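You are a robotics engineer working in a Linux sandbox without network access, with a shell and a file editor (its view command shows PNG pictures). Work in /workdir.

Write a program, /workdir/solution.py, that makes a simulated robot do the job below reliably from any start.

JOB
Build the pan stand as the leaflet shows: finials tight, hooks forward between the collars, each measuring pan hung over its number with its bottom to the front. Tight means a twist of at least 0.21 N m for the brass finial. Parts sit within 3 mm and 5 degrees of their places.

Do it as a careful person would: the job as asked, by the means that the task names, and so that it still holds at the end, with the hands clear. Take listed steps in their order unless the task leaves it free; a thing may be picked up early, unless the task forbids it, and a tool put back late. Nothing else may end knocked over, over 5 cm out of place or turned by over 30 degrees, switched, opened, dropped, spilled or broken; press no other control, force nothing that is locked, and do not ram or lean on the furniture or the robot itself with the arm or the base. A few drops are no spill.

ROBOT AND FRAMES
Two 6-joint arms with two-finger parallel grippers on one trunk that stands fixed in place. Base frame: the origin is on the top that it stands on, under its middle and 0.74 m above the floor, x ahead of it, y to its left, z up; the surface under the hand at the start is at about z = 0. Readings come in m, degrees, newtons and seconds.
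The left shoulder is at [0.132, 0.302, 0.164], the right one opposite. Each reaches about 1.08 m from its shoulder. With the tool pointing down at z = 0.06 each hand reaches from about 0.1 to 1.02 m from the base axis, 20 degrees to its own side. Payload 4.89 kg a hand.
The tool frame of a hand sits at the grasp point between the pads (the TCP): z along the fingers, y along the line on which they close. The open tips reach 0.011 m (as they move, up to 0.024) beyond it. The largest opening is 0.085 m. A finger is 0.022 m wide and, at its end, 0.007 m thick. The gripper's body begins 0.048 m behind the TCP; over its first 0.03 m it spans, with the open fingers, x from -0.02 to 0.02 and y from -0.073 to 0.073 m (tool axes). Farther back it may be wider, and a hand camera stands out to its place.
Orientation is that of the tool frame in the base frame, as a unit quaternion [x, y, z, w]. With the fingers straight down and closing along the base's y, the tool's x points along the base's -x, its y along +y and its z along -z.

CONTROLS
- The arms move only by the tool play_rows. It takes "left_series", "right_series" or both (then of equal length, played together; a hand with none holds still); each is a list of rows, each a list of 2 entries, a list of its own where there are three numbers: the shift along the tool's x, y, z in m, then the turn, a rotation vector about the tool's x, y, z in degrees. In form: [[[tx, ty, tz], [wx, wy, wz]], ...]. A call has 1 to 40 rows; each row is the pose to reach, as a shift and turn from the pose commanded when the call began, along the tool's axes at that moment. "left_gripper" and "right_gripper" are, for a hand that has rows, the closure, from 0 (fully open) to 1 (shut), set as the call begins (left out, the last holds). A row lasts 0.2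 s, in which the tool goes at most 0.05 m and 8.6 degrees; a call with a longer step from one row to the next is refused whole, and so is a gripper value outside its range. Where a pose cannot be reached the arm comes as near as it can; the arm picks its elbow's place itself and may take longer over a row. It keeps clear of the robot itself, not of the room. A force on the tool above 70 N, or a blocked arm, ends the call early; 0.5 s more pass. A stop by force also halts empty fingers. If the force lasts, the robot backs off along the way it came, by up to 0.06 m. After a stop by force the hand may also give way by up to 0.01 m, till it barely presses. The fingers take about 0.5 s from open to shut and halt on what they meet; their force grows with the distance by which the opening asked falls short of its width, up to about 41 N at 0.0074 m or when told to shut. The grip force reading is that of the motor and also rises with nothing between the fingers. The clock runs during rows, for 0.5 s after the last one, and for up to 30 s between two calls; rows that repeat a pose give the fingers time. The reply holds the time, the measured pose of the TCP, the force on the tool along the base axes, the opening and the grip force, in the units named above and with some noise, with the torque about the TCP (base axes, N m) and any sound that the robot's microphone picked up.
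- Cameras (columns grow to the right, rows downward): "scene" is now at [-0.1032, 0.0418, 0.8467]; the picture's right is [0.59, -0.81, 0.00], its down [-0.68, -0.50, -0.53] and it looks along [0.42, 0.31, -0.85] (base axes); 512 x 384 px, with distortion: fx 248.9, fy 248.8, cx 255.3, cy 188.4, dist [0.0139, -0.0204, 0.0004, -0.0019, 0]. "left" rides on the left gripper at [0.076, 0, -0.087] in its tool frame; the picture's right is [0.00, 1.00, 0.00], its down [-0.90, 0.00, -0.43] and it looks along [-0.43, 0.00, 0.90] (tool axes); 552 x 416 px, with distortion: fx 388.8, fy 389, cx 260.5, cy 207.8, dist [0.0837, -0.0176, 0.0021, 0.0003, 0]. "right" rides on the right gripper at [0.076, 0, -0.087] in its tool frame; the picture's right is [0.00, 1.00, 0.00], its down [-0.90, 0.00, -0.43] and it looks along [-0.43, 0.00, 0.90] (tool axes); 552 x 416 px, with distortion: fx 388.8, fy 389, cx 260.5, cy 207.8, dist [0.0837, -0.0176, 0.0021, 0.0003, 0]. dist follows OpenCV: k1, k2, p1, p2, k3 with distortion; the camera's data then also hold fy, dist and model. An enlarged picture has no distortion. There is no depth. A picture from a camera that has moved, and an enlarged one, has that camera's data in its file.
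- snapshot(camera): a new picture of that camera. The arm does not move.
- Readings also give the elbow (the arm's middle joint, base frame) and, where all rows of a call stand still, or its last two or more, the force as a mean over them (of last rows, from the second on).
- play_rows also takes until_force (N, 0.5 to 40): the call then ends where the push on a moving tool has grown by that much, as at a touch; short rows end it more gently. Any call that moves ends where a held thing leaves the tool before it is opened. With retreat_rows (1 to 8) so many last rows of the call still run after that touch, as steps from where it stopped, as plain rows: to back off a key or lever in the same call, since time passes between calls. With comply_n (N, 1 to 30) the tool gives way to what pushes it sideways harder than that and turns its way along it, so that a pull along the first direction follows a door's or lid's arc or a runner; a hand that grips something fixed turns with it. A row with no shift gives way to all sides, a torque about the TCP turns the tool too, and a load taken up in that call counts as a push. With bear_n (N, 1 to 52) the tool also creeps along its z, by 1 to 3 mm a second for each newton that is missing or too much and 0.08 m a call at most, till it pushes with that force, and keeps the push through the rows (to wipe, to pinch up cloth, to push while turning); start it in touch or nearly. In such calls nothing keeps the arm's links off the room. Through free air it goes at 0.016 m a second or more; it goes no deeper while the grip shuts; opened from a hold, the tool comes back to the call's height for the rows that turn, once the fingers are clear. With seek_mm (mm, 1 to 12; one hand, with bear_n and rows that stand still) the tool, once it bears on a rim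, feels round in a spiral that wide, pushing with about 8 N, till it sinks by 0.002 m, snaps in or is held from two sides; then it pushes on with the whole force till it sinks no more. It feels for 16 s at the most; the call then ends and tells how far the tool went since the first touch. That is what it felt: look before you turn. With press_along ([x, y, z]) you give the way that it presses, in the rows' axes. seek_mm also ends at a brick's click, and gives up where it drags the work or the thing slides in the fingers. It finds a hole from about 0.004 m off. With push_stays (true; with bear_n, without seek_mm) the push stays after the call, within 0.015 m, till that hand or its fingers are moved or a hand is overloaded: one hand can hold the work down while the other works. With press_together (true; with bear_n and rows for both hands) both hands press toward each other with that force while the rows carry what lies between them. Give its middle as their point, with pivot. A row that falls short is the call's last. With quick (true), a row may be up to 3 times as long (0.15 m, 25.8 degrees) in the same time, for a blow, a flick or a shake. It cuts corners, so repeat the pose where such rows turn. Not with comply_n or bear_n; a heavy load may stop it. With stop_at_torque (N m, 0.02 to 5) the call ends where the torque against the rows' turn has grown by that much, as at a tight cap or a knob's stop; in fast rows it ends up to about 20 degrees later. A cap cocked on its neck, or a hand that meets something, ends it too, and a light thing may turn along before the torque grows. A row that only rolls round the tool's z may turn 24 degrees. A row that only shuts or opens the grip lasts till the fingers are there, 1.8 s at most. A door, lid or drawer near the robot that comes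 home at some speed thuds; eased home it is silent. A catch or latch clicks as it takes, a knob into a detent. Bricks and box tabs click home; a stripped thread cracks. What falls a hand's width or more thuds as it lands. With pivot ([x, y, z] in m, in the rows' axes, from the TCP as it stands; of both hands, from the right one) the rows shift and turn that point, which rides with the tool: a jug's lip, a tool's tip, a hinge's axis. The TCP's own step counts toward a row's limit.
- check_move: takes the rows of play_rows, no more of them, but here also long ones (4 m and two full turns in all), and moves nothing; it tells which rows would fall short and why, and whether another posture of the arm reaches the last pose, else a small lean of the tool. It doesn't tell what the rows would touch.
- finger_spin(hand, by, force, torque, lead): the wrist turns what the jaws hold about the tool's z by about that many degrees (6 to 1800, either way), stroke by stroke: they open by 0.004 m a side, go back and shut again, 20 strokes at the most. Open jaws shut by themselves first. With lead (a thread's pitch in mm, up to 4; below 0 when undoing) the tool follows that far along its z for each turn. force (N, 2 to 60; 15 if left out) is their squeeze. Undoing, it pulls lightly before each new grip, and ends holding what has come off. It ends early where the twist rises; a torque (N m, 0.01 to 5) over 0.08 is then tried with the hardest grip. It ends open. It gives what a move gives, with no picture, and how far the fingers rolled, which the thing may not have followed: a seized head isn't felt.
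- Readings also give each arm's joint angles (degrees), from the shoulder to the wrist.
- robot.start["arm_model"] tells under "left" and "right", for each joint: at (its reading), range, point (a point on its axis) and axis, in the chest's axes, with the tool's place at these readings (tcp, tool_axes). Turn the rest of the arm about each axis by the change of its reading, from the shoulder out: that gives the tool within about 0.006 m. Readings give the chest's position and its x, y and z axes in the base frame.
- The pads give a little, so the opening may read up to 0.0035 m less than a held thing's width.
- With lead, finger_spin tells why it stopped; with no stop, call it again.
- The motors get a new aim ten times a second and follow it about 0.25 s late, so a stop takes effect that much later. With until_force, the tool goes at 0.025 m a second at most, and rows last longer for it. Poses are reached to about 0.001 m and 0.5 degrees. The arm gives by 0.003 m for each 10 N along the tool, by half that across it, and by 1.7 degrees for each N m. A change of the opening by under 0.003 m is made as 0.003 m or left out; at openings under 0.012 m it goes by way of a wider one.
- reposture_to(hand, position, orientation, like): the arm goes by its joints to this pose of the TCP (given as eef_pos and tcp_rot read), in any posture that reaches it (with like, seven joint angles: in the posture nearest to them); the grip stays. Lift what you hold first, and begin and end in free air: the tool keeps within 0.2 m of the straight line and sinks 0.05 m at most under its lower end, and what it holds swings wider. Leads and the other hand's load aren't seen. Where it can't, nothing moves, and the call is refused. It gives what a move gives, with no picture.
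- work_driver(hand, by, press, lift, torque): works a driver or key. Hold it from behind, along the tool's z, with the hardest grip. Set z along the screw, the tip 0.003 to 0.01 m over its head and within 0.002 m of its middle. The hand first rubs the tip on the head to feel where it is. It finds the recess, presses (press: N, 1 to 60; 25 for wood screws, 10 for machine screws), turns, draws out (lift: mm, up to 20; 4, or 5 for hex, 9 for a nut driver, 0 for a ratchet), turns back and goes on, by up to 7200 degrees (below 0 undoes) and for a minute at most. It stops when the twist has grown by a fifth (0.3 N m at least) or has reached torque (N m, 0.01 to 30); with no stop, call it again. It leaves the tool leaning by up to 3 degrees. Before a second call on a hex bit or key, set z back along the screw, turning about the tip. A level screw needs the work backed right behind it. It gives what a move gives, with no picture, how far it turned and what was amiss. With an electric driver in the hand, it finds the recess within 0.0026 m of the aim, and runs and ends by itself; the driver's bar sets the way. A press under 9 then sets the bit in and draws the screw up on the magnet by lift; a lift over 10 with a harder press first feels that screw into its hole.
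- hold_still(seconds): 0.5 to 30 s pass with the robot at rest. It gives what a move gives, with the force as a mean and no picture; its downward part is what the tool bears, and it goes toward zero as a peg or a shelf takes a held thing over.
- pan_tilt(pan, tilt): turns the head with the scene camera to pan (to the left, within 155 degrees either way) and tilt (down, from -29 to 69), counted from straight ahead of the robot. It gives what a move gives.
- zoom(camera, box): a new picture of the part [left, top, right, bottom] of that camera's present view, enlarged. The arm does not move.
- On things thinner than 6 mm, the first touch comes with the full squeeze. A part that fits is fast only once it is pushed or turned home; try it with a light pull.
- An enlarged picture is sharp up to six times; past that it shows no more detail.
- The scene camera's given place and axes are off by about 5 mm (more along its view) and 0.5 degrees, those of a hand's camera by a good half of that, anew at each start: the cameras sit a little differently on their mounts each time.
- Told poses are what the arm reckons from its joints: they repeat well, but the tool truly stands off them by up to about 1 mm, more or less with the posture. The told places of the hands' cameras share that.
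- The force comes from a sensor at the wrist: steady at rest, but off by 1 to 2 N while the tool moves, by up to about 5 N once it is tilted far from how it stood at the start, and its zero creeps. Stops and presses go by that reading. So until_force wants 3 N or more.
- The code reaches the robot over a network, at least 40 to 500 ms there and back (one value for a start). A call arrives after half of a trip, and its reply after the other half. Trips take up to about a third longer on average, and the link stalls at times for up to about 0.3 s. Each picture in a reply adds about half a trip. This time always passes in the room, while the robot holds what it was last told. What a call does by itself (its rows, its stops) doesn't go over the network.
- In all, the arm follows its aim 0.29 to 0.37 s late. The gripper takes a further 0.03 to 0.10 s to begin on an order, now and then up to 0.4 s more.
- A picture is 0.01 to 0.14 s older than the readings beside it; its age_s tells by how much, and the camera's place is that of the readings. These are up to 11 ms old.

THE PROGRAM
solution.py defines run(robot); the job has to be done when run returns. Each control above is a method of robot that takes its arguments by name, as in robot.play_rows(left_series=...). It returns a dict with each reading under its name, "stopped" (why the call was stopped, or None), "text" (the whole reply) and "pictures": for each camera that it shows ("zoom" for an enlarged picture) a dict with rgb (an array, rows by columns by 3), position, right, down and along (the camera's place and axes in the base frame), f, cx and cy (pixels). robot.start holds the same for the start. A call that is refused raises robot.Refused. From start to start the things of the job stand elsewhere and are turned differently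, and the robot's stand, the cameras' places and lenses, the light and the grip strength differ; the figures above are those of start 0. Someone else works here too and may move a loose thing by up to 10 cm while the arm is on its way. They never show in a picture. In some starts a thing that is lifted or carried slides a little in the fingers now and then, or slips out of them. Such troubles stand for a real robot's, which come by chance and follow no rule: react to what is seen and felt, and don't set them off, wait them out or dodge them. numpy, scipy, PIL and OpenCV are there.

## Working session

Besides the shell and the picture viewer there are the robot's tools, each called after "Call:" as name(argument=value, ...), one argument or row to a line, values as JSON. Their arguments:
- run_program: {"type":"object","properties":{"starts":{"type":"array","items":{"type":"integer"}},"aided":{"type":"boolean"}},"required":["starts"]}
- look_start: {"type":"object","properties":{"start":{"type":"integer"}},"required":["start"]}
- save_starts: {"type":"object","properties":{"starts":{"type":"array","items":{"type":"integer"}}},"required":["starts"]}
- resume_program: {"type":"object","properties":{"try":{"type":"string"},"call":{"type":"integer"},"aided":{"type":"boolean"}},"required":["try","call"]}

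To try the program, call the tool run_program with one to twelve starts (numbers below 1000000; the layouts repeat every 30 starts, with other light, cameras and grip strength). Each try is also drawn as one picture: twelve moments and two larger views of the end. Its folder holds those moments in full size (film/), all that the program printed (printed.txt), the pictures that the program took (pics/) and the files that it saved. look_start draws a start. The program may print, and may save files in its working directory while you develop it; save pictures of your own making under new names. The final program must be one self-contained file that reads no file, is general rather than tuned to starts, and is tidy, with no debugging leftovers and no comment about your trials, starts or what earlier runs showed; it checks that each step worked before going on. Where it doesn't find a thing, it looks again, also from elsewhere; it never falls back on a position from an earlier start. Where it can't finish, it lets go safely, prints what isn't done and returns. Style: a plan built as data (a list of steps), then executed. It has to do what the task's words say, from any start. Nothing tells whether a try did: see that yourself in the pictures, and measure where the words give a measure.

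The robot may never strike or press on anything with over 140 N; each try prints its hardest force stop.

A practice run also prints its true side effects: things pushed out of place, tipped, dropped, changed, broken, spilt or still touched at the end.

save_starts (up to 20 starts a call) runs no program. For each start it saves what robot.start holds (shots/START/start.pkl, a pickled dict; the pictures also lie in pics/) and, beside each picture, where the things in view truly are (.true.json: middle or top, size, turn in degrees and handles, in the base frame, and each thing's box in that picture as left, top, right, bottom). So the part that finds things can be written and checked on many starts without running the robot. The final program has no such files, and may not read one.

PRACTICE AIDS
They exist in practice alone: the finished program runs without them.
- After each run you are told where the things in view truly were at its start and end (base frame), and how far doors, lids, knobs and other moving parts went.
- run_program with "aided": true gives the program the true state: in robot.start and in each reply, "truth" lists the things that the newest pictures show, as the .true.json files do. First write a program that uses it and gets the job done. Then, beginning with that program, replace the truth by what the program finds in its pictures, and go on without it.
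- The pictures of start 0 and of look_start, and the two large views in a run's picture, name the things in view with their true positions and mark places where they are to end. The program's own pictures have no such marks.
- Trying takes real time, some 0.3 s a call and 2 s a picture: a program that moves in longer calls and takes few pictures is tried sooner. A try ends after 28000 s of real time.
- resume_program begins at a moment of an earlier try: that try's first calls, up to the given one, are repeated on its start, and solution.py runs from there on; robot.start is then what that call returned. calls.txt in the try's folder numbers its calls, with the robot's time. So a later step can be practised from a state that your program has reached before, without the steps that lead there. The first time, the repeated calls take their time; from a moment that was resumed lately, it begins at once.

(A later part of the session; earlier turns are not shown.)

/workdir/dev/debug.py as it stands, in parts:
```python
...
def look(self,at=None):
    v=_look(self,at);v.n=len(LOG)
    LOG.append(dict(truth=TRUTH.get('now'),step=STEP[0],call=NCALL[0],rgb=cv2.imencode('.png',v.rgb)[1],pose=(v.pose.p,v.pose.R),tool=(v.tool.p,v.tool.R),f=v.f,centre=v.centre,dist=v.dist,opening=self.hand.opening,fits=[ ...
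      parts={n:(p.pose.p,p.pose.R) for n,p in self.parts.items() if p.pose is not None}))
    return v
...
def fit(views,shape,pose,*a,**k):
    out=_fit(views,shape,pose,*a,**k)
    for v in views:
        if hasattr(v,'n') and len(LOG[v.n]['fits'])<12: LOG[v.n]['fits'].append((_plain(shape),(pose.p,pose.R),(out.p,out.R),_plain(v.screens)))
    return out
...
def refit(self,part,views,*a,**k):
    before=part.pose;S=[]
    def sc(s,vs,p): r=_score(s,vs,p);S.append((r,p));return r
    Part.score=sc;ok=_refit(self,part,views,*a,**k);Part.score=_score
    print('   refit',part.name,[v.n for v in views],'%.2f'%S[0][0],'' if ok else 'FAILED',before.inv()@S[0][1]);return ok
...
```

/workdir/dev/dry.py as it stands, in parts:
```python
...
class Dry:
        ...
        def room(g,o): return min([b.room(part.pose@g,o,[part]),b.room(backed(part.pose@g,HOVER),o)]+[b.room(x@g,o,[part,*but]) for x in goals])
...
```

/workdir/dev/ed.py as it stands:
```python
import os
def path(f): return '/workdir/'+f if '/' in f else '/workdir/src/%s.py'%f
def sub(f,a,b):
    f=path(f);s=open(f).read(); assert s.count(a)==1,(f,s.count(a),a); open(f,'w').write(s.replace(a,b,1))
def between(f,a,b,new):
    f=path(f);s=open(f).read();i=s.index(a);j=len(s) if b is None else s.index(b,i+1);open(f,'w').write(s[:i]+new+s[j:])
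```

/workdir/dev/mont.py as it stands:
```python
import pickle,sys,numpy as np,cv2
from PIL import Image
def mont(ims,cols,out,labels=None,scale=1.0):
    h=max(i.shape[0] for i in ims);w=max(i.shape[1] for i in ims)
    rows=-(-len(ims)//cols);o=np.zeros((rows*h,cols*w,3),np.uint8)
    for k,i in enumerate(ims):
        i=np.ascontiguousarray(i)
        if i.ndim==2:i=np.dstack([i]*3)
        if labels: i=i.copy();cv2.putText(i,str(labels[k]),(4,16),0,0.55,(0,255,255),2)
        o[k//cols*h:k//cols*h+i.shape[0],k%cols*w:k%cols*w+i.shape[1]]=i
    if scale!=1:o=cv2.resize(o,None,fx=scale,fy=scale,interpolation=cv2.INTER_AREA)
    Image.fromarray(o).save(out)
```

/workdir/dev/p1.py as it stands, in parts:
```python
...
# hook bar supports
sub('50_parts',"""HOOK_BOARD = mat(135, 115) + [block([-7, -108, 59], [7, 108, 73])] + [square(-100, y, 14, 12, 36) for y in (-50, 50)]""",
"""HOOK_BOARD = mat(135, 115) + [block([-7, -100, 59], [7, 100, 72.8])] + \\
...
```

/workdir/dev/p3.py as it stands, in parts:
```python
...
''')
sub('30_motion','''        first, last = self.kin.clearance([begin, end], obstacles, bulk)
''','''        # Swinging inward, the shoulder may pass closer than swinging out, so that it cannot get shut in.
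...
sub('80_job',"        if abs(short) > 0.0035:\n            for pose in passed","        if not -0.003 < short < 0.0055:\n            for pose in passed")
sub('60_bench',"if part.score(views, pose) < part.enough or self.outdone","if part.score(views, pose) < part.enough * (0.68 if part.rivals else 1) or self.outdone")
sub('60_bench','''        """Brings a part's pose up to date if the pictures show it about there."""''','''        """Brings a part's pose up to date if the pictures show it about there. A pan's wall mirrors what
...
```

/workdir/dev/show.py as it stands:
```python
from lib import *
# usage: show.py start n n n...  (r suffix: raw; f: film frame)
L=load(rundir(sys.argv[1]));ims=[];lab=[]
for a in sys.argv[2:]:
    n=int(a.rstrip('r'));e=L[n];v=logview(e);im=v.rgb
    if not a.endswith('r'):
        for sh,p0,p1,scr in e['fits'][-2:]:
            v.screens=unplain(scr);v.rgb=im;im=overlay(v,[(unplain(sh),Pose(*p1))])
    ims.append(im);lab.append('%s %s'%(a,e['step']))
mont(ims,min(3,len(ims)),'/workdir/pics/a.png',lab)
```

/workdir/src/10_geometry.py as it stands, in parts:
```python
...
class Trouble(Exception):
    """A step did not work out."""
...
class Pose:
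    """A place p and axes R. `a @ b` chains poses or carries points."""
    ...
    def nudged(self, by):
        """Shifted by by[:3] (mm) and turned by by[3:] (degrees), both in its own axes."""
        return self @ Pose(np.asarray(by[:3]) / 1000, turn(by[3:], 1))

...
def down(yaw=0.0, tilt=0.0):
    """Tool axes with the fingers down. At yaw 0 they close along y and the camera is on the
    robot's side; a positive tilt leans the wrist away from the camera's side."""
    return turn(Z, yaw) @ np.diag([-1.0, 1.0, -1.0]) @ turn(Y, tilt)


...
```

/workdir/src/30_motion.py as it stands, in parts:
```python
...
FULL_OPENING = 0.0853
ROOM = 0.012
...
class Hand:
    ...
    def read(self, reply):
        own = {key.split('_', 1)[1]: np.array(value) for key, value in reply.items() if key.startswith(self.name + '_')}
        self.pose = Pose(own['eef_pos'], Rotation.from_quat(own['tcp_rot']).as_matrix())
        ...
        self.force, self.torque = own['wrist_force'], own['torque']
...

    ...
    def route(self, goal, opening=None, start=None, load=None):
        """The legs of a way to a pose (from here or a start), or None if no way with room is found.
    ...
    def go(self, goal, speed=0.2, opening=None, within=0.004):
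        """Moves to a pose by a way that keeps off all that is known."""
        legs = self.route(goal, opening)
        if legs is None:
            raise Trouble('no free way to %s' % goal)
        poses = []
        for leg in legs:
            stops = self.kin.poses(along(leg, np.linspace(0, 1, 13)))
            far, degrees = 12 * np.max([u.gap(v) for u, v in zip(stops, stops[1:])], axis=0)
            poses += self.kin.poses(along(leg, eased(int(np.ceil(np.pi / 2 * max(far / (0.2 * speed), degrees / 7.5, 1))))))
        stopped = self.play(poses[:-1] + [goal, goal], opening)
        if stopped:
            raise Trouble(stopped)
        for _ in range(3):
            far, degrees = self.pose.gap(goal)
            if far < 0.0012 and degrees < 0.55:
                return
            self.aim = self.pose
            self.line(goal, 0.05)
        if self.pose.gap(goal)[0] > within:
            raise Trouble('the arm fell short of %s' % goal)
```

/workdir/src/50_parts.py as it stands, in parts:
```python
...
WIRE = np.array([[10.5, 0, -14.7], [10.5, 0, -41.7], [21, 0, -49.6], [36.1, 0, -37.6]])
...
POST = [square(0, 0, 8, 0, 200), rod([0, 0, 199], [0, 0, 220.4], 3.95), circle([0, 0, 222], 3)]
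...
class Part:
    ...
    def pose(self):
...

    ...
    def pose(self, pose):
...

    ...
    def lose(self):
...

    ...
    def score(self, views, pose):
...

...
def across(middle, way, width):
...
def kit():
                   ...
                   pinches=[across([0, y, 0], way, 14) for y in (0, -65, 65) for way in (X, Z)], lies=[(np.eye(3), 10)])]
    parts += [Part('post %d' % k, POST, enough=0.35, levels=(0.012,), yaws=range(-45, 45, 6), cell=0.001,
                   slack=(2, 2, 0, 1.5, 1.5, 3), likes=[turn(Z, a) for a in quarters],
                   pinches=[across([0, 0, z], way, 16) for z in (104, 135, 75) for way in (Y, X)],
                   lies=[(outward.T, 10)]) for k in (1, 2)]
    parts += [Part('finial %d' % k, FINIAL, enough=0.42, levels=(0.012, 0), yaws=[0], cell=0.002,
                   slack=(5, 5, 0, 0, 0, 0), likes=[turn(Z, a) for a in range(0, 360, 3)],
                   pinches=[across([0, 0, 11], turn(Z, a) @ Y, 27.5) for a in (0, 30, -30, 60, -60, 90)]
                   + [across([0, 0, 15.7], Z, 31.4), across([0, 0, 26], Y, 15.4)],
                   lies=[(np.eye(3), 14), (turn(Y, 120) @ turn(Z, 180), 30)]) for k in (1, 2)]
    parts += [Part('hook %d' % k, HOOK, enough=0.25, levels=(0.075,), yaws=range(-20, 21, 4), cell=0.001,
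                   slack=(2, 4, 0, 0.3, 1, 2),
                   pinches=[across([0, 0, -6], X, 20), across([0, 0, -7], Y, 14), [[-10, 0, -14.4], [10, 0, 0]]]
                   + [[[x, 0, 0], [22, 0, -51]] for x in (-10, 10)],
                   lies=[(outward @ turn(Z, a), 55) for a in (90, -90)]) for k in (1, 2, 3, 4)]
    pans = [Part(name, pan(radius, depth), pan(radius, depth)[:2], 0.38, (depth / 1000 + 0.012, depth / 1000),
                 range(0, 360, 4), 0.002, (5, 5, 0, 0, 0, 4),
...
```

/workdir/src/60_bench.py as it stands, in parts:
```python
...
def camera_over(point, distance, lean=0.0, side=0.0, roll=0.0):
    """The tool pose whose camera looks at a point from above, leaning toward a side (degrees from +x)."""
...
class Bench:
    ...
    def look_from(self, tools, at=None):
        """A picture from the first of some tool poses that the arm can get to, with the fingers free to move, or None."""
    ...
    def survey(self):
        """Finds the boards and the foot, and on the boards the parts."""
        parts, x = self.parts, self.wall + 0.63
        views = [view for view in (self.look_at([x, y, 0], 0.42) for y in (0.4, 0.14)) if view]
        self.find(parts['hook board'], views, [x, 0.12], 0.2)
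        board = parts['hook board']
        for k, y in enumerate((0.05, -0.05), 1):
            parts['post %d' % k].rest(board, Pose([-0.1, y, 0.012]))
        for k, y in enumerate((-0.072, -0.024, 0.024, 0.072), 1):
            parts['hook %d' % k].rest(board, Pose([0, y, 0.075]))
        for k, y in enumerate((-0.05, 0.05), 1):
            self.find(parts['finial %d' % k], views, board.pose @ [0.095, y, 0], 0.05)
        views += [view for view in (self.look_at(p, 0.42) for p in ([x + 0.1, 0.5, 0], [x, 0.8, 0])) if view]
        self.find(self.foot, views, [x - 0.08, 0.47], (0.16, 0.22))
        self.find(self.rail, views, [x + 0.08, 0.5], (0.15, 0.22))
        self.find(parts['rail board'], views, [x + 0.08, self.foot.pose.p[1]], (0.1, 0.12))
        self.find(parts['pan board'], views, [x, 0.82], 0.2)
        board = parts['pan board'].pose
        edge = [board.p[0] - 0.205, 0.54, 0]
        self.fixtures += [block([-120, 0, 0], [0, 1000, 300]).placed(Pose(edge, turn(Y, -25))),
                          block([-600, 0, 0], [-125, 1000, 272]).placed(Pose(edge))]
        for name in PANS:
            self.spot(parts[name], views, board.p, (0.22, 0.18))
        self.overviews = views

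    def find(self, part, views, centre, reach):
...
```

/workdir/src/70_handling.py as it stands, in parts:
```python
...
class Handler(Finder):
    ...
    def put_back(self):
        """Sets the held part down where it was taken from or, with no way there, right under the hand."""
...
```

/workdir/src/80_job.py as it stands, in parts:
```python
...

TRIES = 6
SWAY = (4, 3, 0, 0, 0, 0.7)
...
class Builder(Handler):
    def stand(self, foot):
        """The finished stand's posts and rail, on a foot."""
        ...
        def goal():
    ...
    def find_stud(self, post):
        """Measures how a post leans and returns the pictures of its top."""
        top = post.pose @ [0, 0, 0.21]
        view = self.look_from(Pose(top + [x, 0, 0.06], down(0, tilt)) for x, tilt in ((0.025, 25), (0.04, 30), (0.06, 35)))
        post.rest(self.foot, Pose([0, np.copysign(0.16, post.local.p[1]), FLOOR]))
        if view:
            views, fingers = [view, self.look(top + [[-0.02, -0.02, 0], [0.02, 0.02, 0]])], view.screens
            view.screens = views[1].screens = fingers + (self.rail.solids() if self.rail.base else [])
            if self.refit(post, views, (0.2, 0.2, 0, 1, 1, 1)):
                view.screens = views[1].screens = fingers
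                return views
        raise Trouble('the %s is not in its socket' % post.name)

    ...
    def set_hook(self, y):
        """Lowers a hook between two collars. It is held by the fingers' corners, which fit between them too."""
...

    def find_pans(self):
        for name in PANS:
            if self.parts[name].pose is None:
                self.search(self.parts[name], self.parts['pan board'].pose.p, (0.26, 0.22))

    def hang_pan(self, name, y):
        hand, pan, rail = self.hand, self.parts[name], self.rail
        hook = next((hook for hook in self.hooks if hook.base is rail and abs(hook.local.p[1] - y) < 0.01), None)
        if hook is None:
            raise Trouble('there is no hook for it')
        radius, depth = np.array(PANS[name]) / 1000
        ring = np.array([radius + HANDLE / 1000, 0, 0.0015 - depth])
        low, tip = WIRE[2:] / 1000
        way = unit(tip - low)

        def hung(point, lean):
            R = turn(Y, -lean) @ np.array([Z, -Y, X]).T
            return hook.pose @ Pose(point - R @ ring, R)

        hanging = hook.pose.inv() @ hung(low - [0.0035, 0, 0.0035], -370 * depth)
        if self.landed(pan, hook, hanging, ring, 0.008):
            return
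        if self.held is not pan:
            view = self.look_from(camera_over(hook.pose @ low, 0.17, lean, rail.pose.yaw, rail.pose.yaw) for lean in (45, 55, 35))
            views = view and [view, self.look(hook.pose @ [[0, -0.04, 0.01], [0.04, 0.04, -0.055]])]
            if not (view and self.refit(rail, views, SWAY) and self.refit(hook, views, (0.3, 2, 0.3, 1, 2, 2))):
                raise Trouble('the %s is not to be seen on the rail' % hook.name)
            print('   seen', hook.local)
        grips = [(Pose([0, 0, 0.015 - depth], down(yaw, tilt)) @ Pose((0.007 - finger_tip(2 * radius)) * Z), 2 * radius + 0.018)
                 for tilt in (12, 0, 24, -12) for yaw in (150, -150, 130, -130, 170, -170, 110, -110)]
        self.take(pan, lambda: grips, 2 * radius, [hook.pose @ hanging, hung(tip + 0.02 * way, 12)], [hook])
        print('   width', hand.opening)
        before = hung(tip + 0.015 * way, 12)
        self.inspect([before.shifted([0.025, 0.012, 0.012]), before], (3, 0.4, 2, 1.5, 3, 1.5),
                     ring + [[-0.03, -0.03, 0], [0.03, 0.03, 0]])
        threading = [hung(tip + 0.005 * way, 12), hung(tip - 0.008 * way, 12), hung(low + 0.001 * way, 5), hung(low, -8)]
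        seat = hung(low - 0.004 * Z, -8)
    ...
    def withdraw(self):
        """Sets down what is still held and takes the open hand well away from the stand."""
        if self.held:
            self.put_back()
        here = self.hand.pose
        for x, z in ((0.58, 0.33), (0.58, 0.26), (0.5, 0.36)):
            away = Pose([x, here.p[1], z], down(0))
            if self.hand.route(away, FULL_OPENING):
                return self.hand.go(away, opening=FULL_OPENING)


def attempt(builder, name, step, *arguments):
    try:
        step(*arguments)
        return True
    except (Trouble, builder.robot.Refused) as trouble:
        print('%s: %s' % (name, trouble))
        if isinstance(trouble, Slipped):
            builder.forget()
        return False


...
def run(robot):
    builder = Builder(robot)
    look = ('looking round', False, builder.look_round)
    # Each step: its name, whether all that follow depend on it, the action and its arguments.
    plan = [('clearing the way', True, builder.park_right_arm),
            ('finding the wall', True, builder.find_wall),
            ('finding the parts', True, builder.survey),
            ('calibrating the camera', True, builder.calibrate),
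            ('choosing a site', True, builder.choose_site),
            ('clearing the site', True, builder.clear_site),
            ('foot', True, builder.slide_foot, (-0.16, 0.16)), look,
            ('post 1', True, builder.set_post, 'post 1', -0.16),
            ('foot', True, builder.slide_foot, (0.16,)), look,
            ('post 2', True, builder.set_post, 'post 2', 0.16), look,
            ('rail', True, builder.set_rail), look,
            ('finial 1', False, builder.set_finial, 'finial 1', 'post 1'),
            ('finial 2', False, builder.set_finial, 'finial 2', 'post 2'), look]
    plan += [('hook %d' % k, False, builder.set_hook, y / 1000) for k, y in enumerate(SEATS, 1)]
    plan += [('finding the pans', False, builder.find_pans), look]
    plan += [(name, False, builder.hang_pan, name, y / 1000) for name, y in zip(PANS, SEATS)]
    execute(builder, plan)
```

```bash
cd /workdir/dev; cat > e6.py <<'E'
from ed import *
sub('50_parts',"across([0, 0, 26], Y, 15.4)","across([0, 0, 21.5], Y, 15.4)")
sub('80_job',"""            ('finial 1', False, builder.set_finial, 'finial 1', 'post 1'),
            ('finial 2', False, builder.set_finial, 'finial 2', 'post 2'), look]""","""            ('finial 1', False, builder.set_finial, 'finial 1', 'post 2'),
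            ('finial 2', False, builder.set_finial, 'finial 2', 'post 1'), look]""")
sub('60_bench',"""        for k, y in enumerate((-0.05, 0.05), 1):
            self.find(parts['finial""","""        for k, y in enumerate((0.05, -0.05), 1):
            self.find(parts['finial""")
sub('80_job',"""            if self.refit(post, views, (0.2, 0.2, 0, 1, 1, 1)):
""","""            leans = [post.pose.nudged([0, 0, 0, x, y, 0]) for x in (0, 0.7, -0.7) for y in (0, 0.7, -0.7)]
            post.pose = max((fit(views, POST, lean, (0.2, 0.2, 0, 0.4, 0.4, 1)) for lean in leans), key=lambda pose: post.score(views, pose))
            if self.refit(post, views, (0.2, 0.2, 0, 0.3, 0.3, 1)):
""")
sub('80_job',"TRIES = 6","TRIES = 8")
E
python3 e6.py; grep -n "not in the fingers" -B12 -A3 ../runs/045_start189/notes.txt | cut -c1-200 | tail -42; sed -n '/def nudged/,/^$/p' ../src/10_geometry.py;  sed -n '/__repr__/,/^$/p' ../src/10_geometry.py; grep -n "repr" debug.py
```

```text
219-   #542 play_rows | stopped in row 4 (left hand): touch
220-   short 0.0016942403756250168 [ 0.5 -1.2  2. ]
221-   refit 40 ml pan [184] 0.60  [2.5 1.1 1.4] mm [ 0.21  2.04 -1.17] deg
222-== 26 60 ml pan #545 t=1369
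223-   refit rail [185, 186] 0.45  [ 0.3 -0.3  0. ] mm [0.18 0.   0.  ] deg
224-   refit hook 2 [185, 186] 0.46  [-0.2 -1.2  0.3] mm [ 1.8  -3.2  -0.73] deg
225-   seen [-0.3 34.9  8.6] mm [ 1.03 -3.85 -1.63] deg
226-   refit 60 ml pan [187] 0.63  [ 1.5 -0.   0. ] mm [0.31 0.   0.  ] deg
227-   refit 60 ml pan [188] 0.57  [ 0.1 -0.2  0. ] mm [0.06 0.   0.  ] deg
228-   refit 60 ml pan [187, 188] 0.59  [-0.1  0.1  0. ] mm [-0.02  0.    0.  ] deg
229-   width 0.0518
230-   inspect 192 [0.09 0.04 0.02 0.09] [0. 0. 0.] mm [0. 0. 0.] deg
231:60 ml pan: the 60 ml pan is not in the fingers as it should be
232-== 26 60 ml pan #563 t=1401
233-   width 0.0518
234-   inspect 196 [0.56 0.26 0.04 0.56] [ 0.1 -0.   3.1] mm [ 1.97 -0.31 -0.18] deg
235-   #574 play_rows | stopped in row 3 (left hand): touch
236-   short 0.0030950263116657217 [ 1.2 -1.1  0.1]
237-   refit 60 ml pan [197] 0.58  [-2.4 -2.  -6.9] mm [ 0.25 -2.47  0.97] deg
238-== 27 80 ml pan #577 t=1421
239-   refit rail [198, 199] 0.50  [-0.8  0.1  0. ] mm [-0.07  0.    0.  ] deg
240-   refit hook 1 [198, 199] 0.49  [-0.3 -0.8  0.5] mm [ 0.28 -1.07 -1.54] deg
241-   seen [ -0.  108.    9.2] mm [-0.11 -0.1  -1.1 ] deg
242-   refit 80 ml pan [200] 0.46  [ 1.  -0.2  0. ] mm [0.38 0.   0.  ] deg
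243-   refit 80 ml pan [201] 0.44  [-0.2  0.1  0. ] mm [-0.08  0.    0.  ] deg
244-   refit 80 ml pan [200, 201] 0.46  [ 0.  -0.1  0. ] mm [0.07 0.   0.  ] deg
245-   width 0.0573
246-   inspect 205 [0.22 0.05 0.03 0.22] [0. 0. 0.] mm [0. 0. 0.] deg
247:80 ml pan: the 80 ml pan is not in the fingers as it should be
248-== 27 80 ml pan #595 t=1453
249-   width 0.0573
250-   inspect 209 [0.46 0.1  0.05 0.46] [ 0.5 -0.4  1.8] mm [-1.35  0.67  0.19] deg
    def nudged(self, by):
        """Shifted by by[:3] (mm) and turned by by[3:] (degrees), both in its own axes."""
        return self @ Pose(np.asarray(by[:3]) / 1000, turn(by[3:], 1))

    def __repr__(self):
        turns = Rotation.from_matrix(self.R).as_euler('ZYX', degrees=True)
        return '%s mm %s deg' % (np.round(self.p * 1000, 1), np.round(turns, 2))
```

```bash
cd /workdir/dev; python3 show.py 045_start189 189r 191 192 195 196 197 2>/dev/null
```

```text
(no output)
```

View /workdir/pics/a.png

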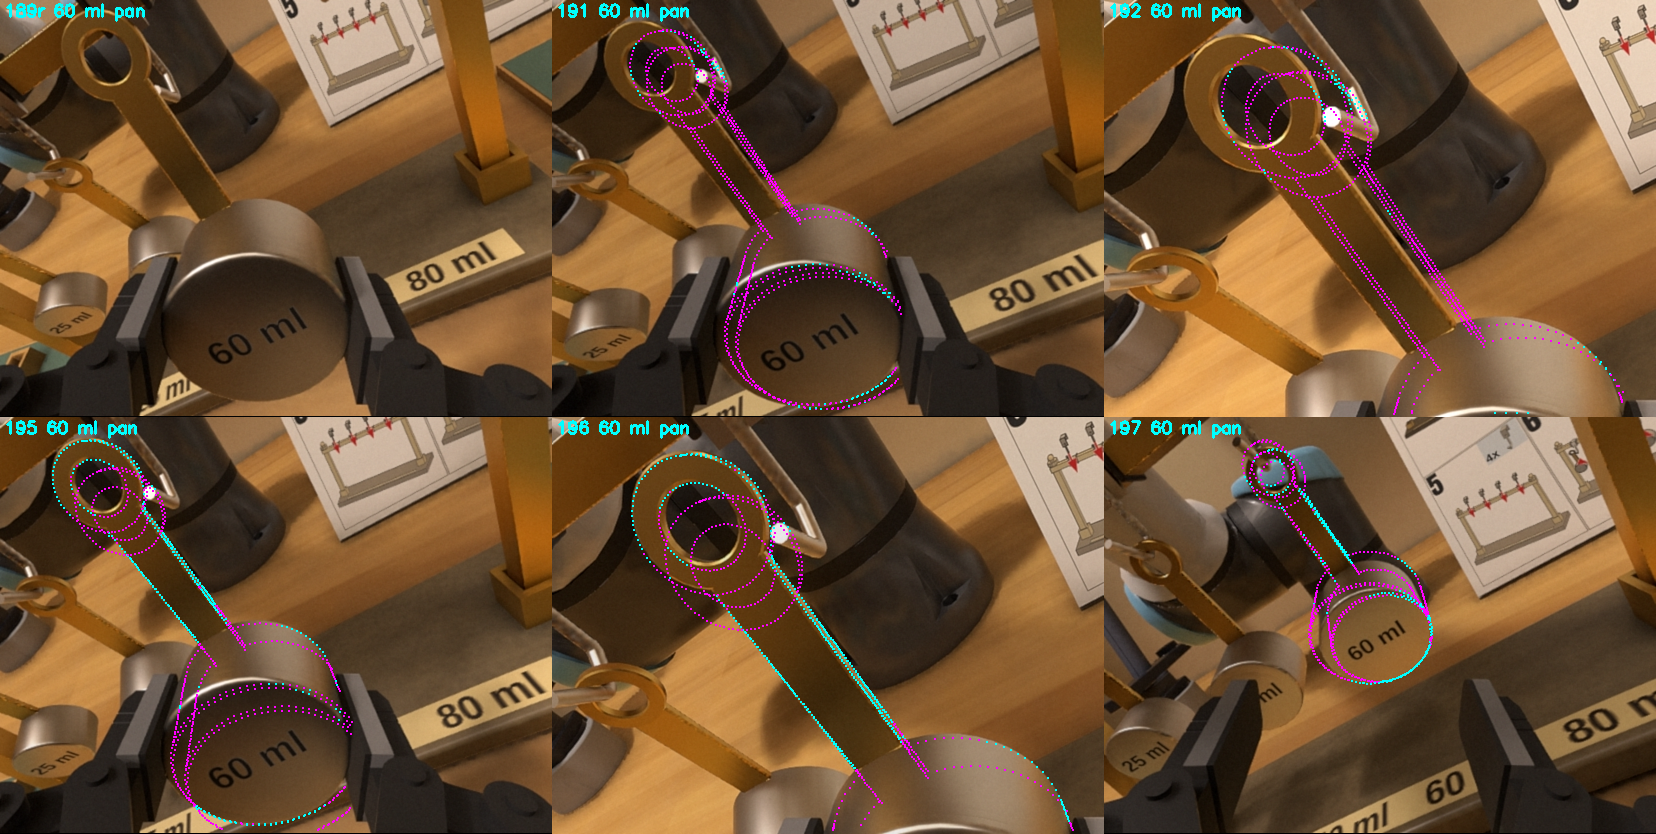

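```bash
cd /workdir/dev; cat mk.py; cat debug.py | head -150; head -30 ../src/10_geometry.py; cat dryall.sh
```

```text
import sys,glob,pickle,base64,zlib,ast,os
# usage: mk.py [from=RUN:INDEX] [until=N] [extra.py] [final]
o=dict(a.split('=') for a in sys.argv[1:] if '=' in a)
s=''.join(open(f).read() for f in sorted(glob.glob('/workdir/src/[0-9]*.py')))
if 'final' not in sys.argv:
    s+=''.join(open(a).read() for a in sys.argv[1:] if a.endswith('.py'))
    s+=open('/workdir/dev/debug.py').read()
if 'from' in o:
    run,k=o['from'].split(':');run=sorted(glob.glob('/workdir/runs/%s*'%run))[-1]
    st=pickle.load(open(run+'/states.pkl','rb'))[int(k)]
    s+='import base64,zlib\nRESUME=pickle.loads(zlib.decompress(base64.b64decode(%r)))\n'%base64.b64encode(zlib.compress(pickle.dumps(st)))
    print('resume',os.path.basename(run),'call',st['call'],st['name'])
if 'until' in o: s+='UNTIL=%s\n'%o['until']
ast.parse(s);open('/workdir/solution.py','w').write(s)


# ---- dev only
import pickle,time,traceback
np.set_printoptions(precision=4,suppress=True,linewidth=200)
T0=[time.time()];CAP=[3200];READ={};LOG=[];STEP=[''];NCALL=[0];TRUTH={}
_fit,_score,_look=fit,Part.score,Bench.look
def _plain(shape): return [(s.kind,s.pose.p,s.pose.R,s.half,s.drawn) for s in shape]
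def look(self,at=None):
    v=_look(self,at);v.n=len(LOG)
    LOG.append(dict(truth=TRUTH.get('now'),step=STEP[0],call=NCALL[0],rgb=cv2.imencode('.png',v.rgb)[1],pose=(v.pose.p,v.pose.R),tool=(v.tool.p,v.tool.R),f=v.f,centre=v.centre,dist=v.dist,opening=self.hand.opening,fits=[],held=self.held and self.held.name,grip=self.grip and (self.grip.p.copy(),self.grip.R),
      parts={n:(p.pose.p,p.pose.R) for n,p in self.parts.items() if p.pose is not None}))
    return v
Bench.look=look
def fit(views,shape,pose,*a,**k):
    out=_fit(views,shape,pose,*a,**k)
    for v in views:
        if hasattr(v,'n') and len(LOG[v.n]['fits'])<12: LOG[v.n]['fits'].append((_plain(shape),(pose.p,pose.R),(out.p,out.R),_plain(v.screens)))
    return out
_refit,_spot=Bench.refit,Bench.spot
def refit(self,part,views,*a,**k):
    before=part.pose;S=[]
    def sc(s,vs,p): r=_score(s,vs,p);S.append((r,p));return r
    Part.score=sc;ok=_refit(self,part,views,*a,**k);Part.score=_score
    print('   refit',part.name,[v.n for v in views],'%.2f'%S[0][0],'' if ok else 'FAILED',before.inv()@S[0][1]);return ok
def spot(self,part,views,*a,**k):
    S=[]
    def sc(s,vs,p): r=_score(s,vs,p);S.append(r);return r
    Part.score=sc;ok=_spot(self,part,views,*a,**k);Part.score=_score
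    print('   spot',part.name,[v.n for v in views],np.round(sorted(S)[::-1][:3],2),part.pose if ok else 'FAILED');return ok
Bench.refit,Bench.spot=refit,spot
def true_of(part,entries,point=None):
    key={'hook':'saddle','fini':'finial','post':'post','rail':'brass rail'}.get(part.name[:4],'measuring')
    T={tuple(t['centre']):t for e in entries for t in e['truth'] or [] if key in t['name'] and (t['centre'][2]<0.1 or key=='post') and (point is None or np.linalg.norm(t['centre']-point)<0.1)}
    return ' '.join('TRUE(%.0f %.0f %.0f t%s)'%(*np.array(c)*1000,t['tilt']) for c,t in T.items())
_changes=Finder.changes
def changes(self,part):
    n=len(LOG);r=_changes(self,part);print('   changes',n,true_of(part,LOG[n:]));return r
Finder.changes=changes
_gone=Handler.gone
def gone(self,part):
    r=_gone(self,part)
    if r: print('   GONE',part.name,len(LOG)-1)
    return r
Handler.gone=gone
_study=Finder.study
def study(self,part,point):
    n=len(LOG);t=time.time();s,p=_study(self,part,point)
    for e in LOG[n:] if p else (): e['fits']=[(_plain(part.shape),(p.p,p.R),(p.p,p.R),[])];e['study']=(part.name,point)
    print('   study',part.name,np.round(point*1000),list(range(n,len(LOG))),'%.2f'%s,p,'up',p and np.round(p.R[2],2),'mid',p and np.round(p@part.middle*1000),true_of(part,LOG[n:],point));return s,p
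Finder.study=study
_inspect=Handler.inspect
def inspect(self,*a,**k):
    before=self.grip;S=[]
    def sc(s,vs,p): r=_score(s,vs,p);S.append(r);return r
    Part.score=sc
    try: return _inspect(self,*a,**k)
    finally:
        Part.score=_score;print('   inspect',len(LOG)-1,np.round(S,2),self.grip and before.inv()@self.grip)
Handler.inspect=inspect
class Spy:
    def __init__(s,r): s.r=r;s.start=r.start;s.Refused=r.Refused;s.clock=0
    def __getattr__(s,n):
        def call(**k):
            if time.time()-T0[0]>CAP[0]: print('   TIME CAP');raise SystemExit
            NCALL[0]+=1;r=getattr(s.r,n)(**k);s.clock=r.get('clock',s.clock);TRUTH['now']=r.get('truth') or [];READ.update({k:v for k,v in r.items() if k.startswith(('left_','right_'))})
            t=r['text'].split('clock')[0].strip() if n not in('snapshot','zoom') else ''
            if r.get('stopped') or n in('finger_spin',) or 'seek_mm' in k or any(w in r['text'] for w in('leant','out of reach','sound','heard','click','thud')): print('   #%d %s'%(NCALL[0],n),'|',brief(r['text']))
            return r
        return call
def brief(t):
    return ' '.join(l for l in t.split('\n') if not l.startswith(('left_','right_','chest','head','clock','left joints','right joints')))[:500].replace('the force on the tool changed by as much as was asked; the commanded pose now lies on the row\'s line, as far along as the tool got','touch')
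PARKED={'right_eef_pos':[0.48,-0.45,0.33],'right_tcp_rot':[0,1,0,0],'right_joint angles':[-22.6,-12.6,0,103.6,91,90,-22.6],'right_opening':0.0853,'right_wrist_force':[0,0,0],'right_torque':[0,0,0]}
_run=run;_execute=globals().get('execute')
def run(robot):
    t0=time.time();spy=Spy(robot)
    if RESUME: spy.start={'left_torque':[0,0,0],**PARKED,**RESUME['start'],**RESUME['reply'],'pictures':{'left':RESUME['lens']}}
    START[0]=spy.start;READ.update({k:v for k,v in spy.start.items() if k.startswith(('left_','right_'))})
    import sys,io
    out=sys.stdout;sys.stdout=buf=io.StringIO()
    try: _run(spy)
    except Exception: print(traceback.format_exc())
    sys.stdout=out;open('notes.txt','w').write(buf.getvalue());print(STEP[0],'|',buf.getvalue().strip().split('\n')[-1][:200])
    print('END clock %.0f real %.0f calls %d pics %d'%(spy.clock,time.time()-t0,NCALL[0],len(LOG)))
    pickle.dump(LOG,open('log.pkl','wb'))
def _state(b):
    P=lambda p:None if p is None else (p.p,p.R)
    d={k:P(v) for k,v in vars(b).items() if isinstance(v,Pose)}
    other={k:v for k,v in vars(b).items() if isinstance(v,(int,float,str,bool,np.floating))}
    return dict(poses=d,other=other,parts={n:P(p.pose) for n,p in b.parts.items()},bases={n:p.base and p.base.name for n,p in b.parts.items()},origins={n:P(p.origin) for n,p in b.parts.items()},before=[LOG[v.n] for v in b.before] if KEEP[0] else [],fixtures=_plain(b.fixtures),aim=P(b.hand.aim),held=b.held and b.held.name,
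      start={k:v for k,v in START[0].items() if k in('arm_model','chest position')},lens={k:(np.zeros((416,552,3),np.uint8) if k=='rgb' else v) for k,v in START[0]['pictures']['left'].items()},
      reply=dict(READ),call=NCALL[0])
_forget=Handler.forget;STOP=[False];KEEP=[False]
def forget(b):
    print('   SLIP',b.held.name,'hand',b.hand.pose,'part',b.hand.pose@b.grip,'from',b.held.origin)
    _forget(b);KEEP[0]=True;STATES[100+len([k for k in STATES if k>99])]=dict(_state(b),index=INDEX[0],name='slip');KEEP[0]=False;pickle.dump(STATES,open('states.pkl','wb'))
    if STOP[0]: raise SystemExit
Handler.forget=forget;INDEX=[0]
START=[None];RESUME=None;UNTIL=None;STATES={}
def execute(b,plan):
    first=0
    if RESUME:
        first=RESUME['index'];NCALL[0]=RESUME['call']
        for k,v in RESUME['poses'].items(): setattr(b,k,Pose(*v))
        for k,v in RESUME['other'].items(): setattr(b,k,v)
        for k,v in RESUME['parts'].items(): b.parts[k].pose=v and Pose(*v)
        for k,v in RESUME['bases'].items():
            if v: b.parts[k].rest(b.parts[v],b.parts[v].pose.inv()@b.parts[k].pose)
        for k,v in RESUME.get('origins',{}).items(): b.parts[k].origin=v and Pose(*v)
        for e in RESUME.get('before',[]):
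            R=e['pose'][1];v=View(dict(rgb=cv2.imdecode(e['rgb'],1),position=e['pose'][0],right=R[:,0],down=R[:,1],along=R[:,2],f=e['f'][0],fy=e['f'][1],cx=e['centre'][0],cy=e['centre'][1],dist=e['dist']));v.tool=Pose(*e['tool']);v.n=len(LOG);LOG.append(e);b.before.append(v)
        b.fixtures=[Solid(k,Pose(p,R),h,d) for k,p,R,h,d in RESUME['fixtures']];b.hand.aim=Pose(*RESUME['aim']);b.idle=b.other.solids()
        if RESUME['held']: b.hold(b.parts[RESUME['held']],b.grip)
    def wrapped(index,name,step):
        def f(*args):
            if index not in STATES: STATES[index]=dict(_state(b),index=index,name=name);pickle.dump(STATES,open('states.pkl','wb'))
            if UNTIL is not None and index>=UNTIL: raise SystemExit
            INDEX[0]=index;STEP[0]=name;print('== %d %s #%d t=%.0f'%(index,name,NCALL[0],b.robot.clock))
            step(*args)
            if 'site' in name: print('   foot',b.foot.pose,'site',b.site,'wall',b.wall,'mount',CAMERA.inv()@b.mount)
        return f
    plan=[(name,need,wrapped(k,name,step),*args) for k,(name,need,step,*args) in enumerate(plan)][first:]
    try:
        if _execute: _execute(b,plan)
        else:
            for name,step,*args in plan: step(*args)
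        STATES[first+len(plan)]=dict(_state(b),index=first+len(plan),name='end');pickle.dump(STATES,open('states.pkl','wb'))
    except SystemExit: pass
import functools
import itertools

import cv2
import numpy as np
from scipy.spatial.transform import Rotation

X, Y, Z = np.eye(3)


class Trouble(Exception):
    """A step did not work out."""


class Slipped(Trouble):
    """What the hand held has left it."""


# ---------------------------------------------------------------- geometry

def unit(v):
    v = np.asarray(v, float)
    return v / np.linalg.norm(v, axis=-1, keepdims=True)


def turn(axis, degrees):
    return Rotation.from_rotvec(np.asarray(axis, float) * degrees, degrees=True).as_matrix()


def onto(a, b):
#!/bin/bash
cd /workdir/dev; export OMP_NUM_THREADS=1 OPENBLAS_NUM_THREADS=1
L=(${@:-$(seq 0 29)}); n=${#L[@]}; h=$(((n+1)/2))
python3 dry.py ${L[@]:0:$h} > /tmp/d1.txt 2>&1 & python3 dry.py ${L[@]:$h} > /tmp/d2.txt 2>&1; wait; cat /tmp/d1.txt /tmp/d2.txt
```

```bash
cd /workdir/dev; cat > e6.py <<'E'
from ed import *
import re
sub('80_job','''        """Sets down what is still held and takes the open hand well away from the stand."""
        if self.held:
            self.put_back()
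        here = self.hand.pose
        for x, z in ((0.58, 0.33), (0.58, 0.26), (0.5, 0.36)):
            away = Pose([x, here.p[1], z], down(0))
            if self.hand.route(away, FULL_OPENING):
                return self.hand.go(away, opening=FULL_OPENING)
''','''        """Sets down what is still held and takes the open hand well away, to where its camera has the stand in view."""
        if self.held:
            self.put_back()
        foot = self.foot.pose or Pose([0.3, self.hand.pose.p[1], 0])
        for lean, distance in itertools.product((50, 60, 40), (0.4, 0.35)):
            away = camera_over(foot.p + 0.15 * Z, distance, lean, foot.yaw, foot.yaw)
            if self.room(away, FULL_OPENING) > ROOM and self.hand.route(away, FULL_OPENING):
                return self.hand.go(away, opening=FULL_OPENING)
''')
sub('80_job','''        hook = next((hook for hook in self.hooks if hook.base is rail and abs(hook.local.p[1] - y) < 0.01), None)
        if hook is None:
            raise Trouble('there is no hook for it')
''','''        if not self.hook_at(y):
            self.set_hook(y)
        hook = self.hook_at(y)
''')
sub('80_job','''    def find_pans(self):
''','''    def hook_at(self, y):
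        return next((hook for hook in self.hooks if hook.base is self.rail and abs(hook.local.p[1] - y) < 0.01), None)

    def find_pans(self):
''')
sub('80_job','''    def hang_pan(self, name, y):
''','''    def hang_pan(self, name, y):
        """Threads a pan's ring onto the wire of the hook at y along the rail."""
''')
sub('80_job','''            view = self.look_from(camera_over(hook.pose @ low, 0.17, lean, rail.pose.yaw, rail.pose.yaw) for lean in (45, 55, 35))
            views = view and [view, self.look(hook.pose @ [[0, -0.04, 0.01], [0.04, 0.04, -0.055]])]
            if not (view and self.refit(rail, views, SWAY) and self.refit(hook, views, (0.3, 2, 0.3, 1, 2, 2))):
                raise Trouble('the %s is not to be seen on the rail' % hook.name)
            print('   seen', hook.local)
''','''            self.find_wire(hook)
''')
sub('80_job','''    def find_pans(self):
''','''    def find_wire(self, hook):
        """Measures how a hook sits on the rail."""
        rail = self.rail
        for lean in (45, 55, 35):
            view = self.look_from([camera_over(hook.pose @ WIRE[2] / 1000, 0.17, lean, rail.pose.yaw, rail.pose.yaw)])
            views = view and [view, self.look(hook.pose @ [[0, -0.04, 0.01], [0.04, 0.04, -0.055]])]
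            if view and self.refit(rail, views, SWAY) and self.refit(hook, views, (0.3, 2, 0.3, 1, 2, 2)):
                print('   seen', hook.local)
                return
        hook.likely = [hook.pose]
        hook.lose()
        raise Trouble('the %s is not to be seen on the rail' % hook.name)

    def find_pans(self):
''')
sub('80_job',"hook.pose @ WIRE[2] / 1000","hook.pose @ (WIRE[2] / 1000)")
sub('80_job',"except (Trouble, builder.robot.Refused) as trouble:","except (Trouble, ValueError, builder.robot.Refused) as trouble:")
sub('30_motion',"'no free way to %s' % goal","'no free way to %s' % goal.p.round(3)")
sub('30_motion',"'the arm fell short of %s' % goal","'the arm fell short of %s' % goal.p.round(3)")
rep='''
    def __repr__(self):
        turns = Rotation.from_matrix(self.R).as_euler('ZYX', degrees=True)
        return '%s mm %s deg' % (np.round(self.p * 1000, 1), np.round(turns, 2))
'''
sub('10_geometry',rep,'')
patch='''
import warnings;warnings.filterwarnings('ignore',message='Gimbal')
Pose.__repr__=lambda self:'%s mm %s deg' % (np.round(self.p * 1000, 1), np.round(Rotation.from_matrix(self.R).as_euler('ZYX', degrees=True), 2))
'''
s=open('debug.py').read();open('debug.py','w').write(s.replace("import pickle,time,traceback\n","import pickle,time,traceback"+patch))
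s=open('lib.py').read();open('lib.py','w').write(s+patch)
s=open('mk.py').read();open('mk.py','w').write(s.replace("if 'final' not in sys.argv:","if 'final' in sys.argv: s=''.join(l for l in s.splitlines(True) if not l.lstrip().startswith(\"print('   \"))\nelse:"))
sub('10_geometry','import functools\n','''"""Builds the pan stand: foot, posts, rail, finials, hooks, and the pans over their numbers.

The left hand does the work. It finds each part by fitting the edges of its shape to the hand camera's pictures,
plans its ways with a model of the arm, seats the part by touch and looks whether it has stayed there.
What slips or is moved is sought anew. The plan is at the end of the file."""

import functools
''')
E
python3 e6.py; python3 mk.py; cat dry.py | head -70
```

```text
"""Runs the plan without vision or physics on a layout, to test the motion planning."""
from layouts import *
import io,contextlib,lib
G=vars(lib)
def truth(s):
    T=layout(s);hb=tp(T['hook board'][0]) if 'hook board' in T else flat(np.mean([t['centre'] for t in T['square brass post']],0)*[1,1,0]+[0.1,0,0])
    foot=tp(T['limestone foot'][0]) if 'limestone foot' in T else flat(hb.p+[-0.1,0.34,0])
    r=T['collared brass rail'][0];rail=tp(r).shifted(r['centre'][2]*Z)
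    if s in(5,17,23,28): rail=rail@Pose(R=turn(Y,-90))
    rb=tp(T['rail board'][0]) if 'rail board' in T else (rail.levelled() if rail.p[2]>0.02 else flat(foot.p+[0.19,0,0]))
    pb=tp(T['pan board'][0]) if 'pan board' in T else flat([hb.p[0]-0.008,foot.p[1]+0.335,0])
    P={'foot':foot,'hook board':hb,'rail':rail,'rail board':rb,'pan board':pb}
    for k,t in enumerate(sorted(T['brass finial'],key=lambda t:t['centre'][1]),1): P['finial %d'%k]=flat([*t['centre'][:2],0.012])
    for n,(x,y) in zip(PANS,((-0.045,-0.05),(0.113,0.05),(-0.045,0.05),(0.113,-0.05))): P[n]=pb@flat([x,y,0.012+PANS[n][1]/1000],180)
    return P
class Dummy:
    def __init__(s,tool): s.tool=tool;s.screens=[];s.pose=tool@CAMERA;s.twin=None
class Dry:
    Refused=RuntimeError
    def __init__(s,start): s.start=start;s.r={k:v for k,v in start.items() if k.startswith(('left','right'))};s.r.update(text='',stopped=None);s.rows=0;s.worst=(1,'');s.step='';s.width=0.028
    def set(s,hand,P):
        q=hand.kin.solve(P);a=np.zeros(7);n=hand.name
        if q is None: s.worst=(-1,s.step+' unreachable');q=hand.q
        a[JOINTS]=q;s.r.update({n+'_eef_pos':P.p,n+'_tcp_rot':Rotation.from_matrix(P.R).as_quat(),n+'_joint angles':a});return q
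    def play_rows(s,**k):
        hand=s.b.hand if s.b.hand.name+'_series' in k else s.b.other;rows,g=k[hand.name+'_series'],k.get(hand.name+'_gripper')
        qs=[s.set(hand,hand.aim@Pose(p,turn(w,1))) for p,w in rows];s.rows+=len(qs)+3
        if s.b.held and hand.load is not None:
            ps=[p@s.b.grip@s.b.held.middle for p in hand.kin.poses(qs)];k=s.b.held.name[:4].replace('ml','').strip('0123456789 ') or 'pan'
            s.edge[k]=min(s.edge.get(k,1),s.b.wall+0.81-max(p[0] for p in ps))
            for p in ps: s.high.setdefault(k,[]).append(p[2]>0.12)
        if np.abs(np.diff([hand.q]+qs,axis=0)).max()>30: s.worst=(-2,s.step+' jump')
        c=hand.kin.clearance(qs[::2],s.b.obstacles())
        if c.min()<s.worst[0] and hand is s.b.hand:
            import traceback
            s.worst=(c.min(),s.step+('' if c.min()>0.007 else ' '+'/'.join(f.name for f in traceback.extract_stack()[-5:-2])+' '+blame(s.b,hand.kin.poses(qs[::2][c.argmin()])[0],0.05)))
        if g is not None: s.r[hand.name+'_opening']=s.width if g==1 else (1-g)*FULL_OPENING
        return dict(s.r)
    def finger_spin(s,**k): s.set(s.b.hand,s.b.hand.pose.shifted(-0.006*Z));return dict(s.r,stopped='twist',text='twist')
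def patch(P,robot):
    G['fit']=lambda views,shape,guess,*a,**k:guess
    G['support']=lambda views,shape,pose:0.9 if shape is not HOLES or abs(pose.R[:,2]@robot.b.rail.pose.R[:,2])>0.7 else 0.1
    Bench.look=lambda b,at=None:Dummy(b.hand.pose)
    def spot(b,part,*a,**k):
        if part.pose is None: part.pose=P[part.name]
        return True
    Bench.spot=spot;Handler.gone=lambda b,part:False;robot.edge={};robot.high={}
    def wall(b):
        robot.b=b;b.wall=P['hook board'].p[0]-0.612;b.fixtures.append(block([-900,-2000,0],[b.wall*1000,2000,2000]))
    Bench.find_wall=wall
    def lower(b,pose,force=8): b.put(pose);return 0.0
    Handler.lower=lower
    def locate(b,part,hint=None):
        part.rest(None,robot.last[part.name]);robot.log.append(('locate',0))
    Finder.locate=locate;robot.last={}
    if not hasattr(Handler,'_let_go'): Handler._let_go=Handler.let_go;Handler._plan_move=Handler.plan_move
    def let_go(b,*a,**k):
        part=b.held;Handler._let_go(b,*a,**k)
        if part: robot.last[part.name]=part.pose
    Handler.let_go=let_go
    def plan_move(b,part,ready):
        r=Handler._plan_move(b,part,ready)
        if r: robot.width=r[2];robot.moves.append(b.hand.name[0].upper()+part.name+(WHY[0] if os.environ.get('W') else ''))
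        return r
    Handler.plan_move=plan_move;robot.moves=[]
    if not hasattr(Handler,'_reach'): Handler._reach=Handler.reach
    def reach(b,part,*a,**k):
        robot.width=0.066 if 'board' in part.name else {'foot':.028,'post':.016,'rail':.014,'fini':.028,'hook':.019}.get(part.name[:4]) or PANS[part.name][0]/500
        c=Handler._reach(b,part,*a,**k);robot.log.append((part.name,round(angle(b.hand.pose.R[:,2],-Z))));return c
    Handler.reach=reach
```

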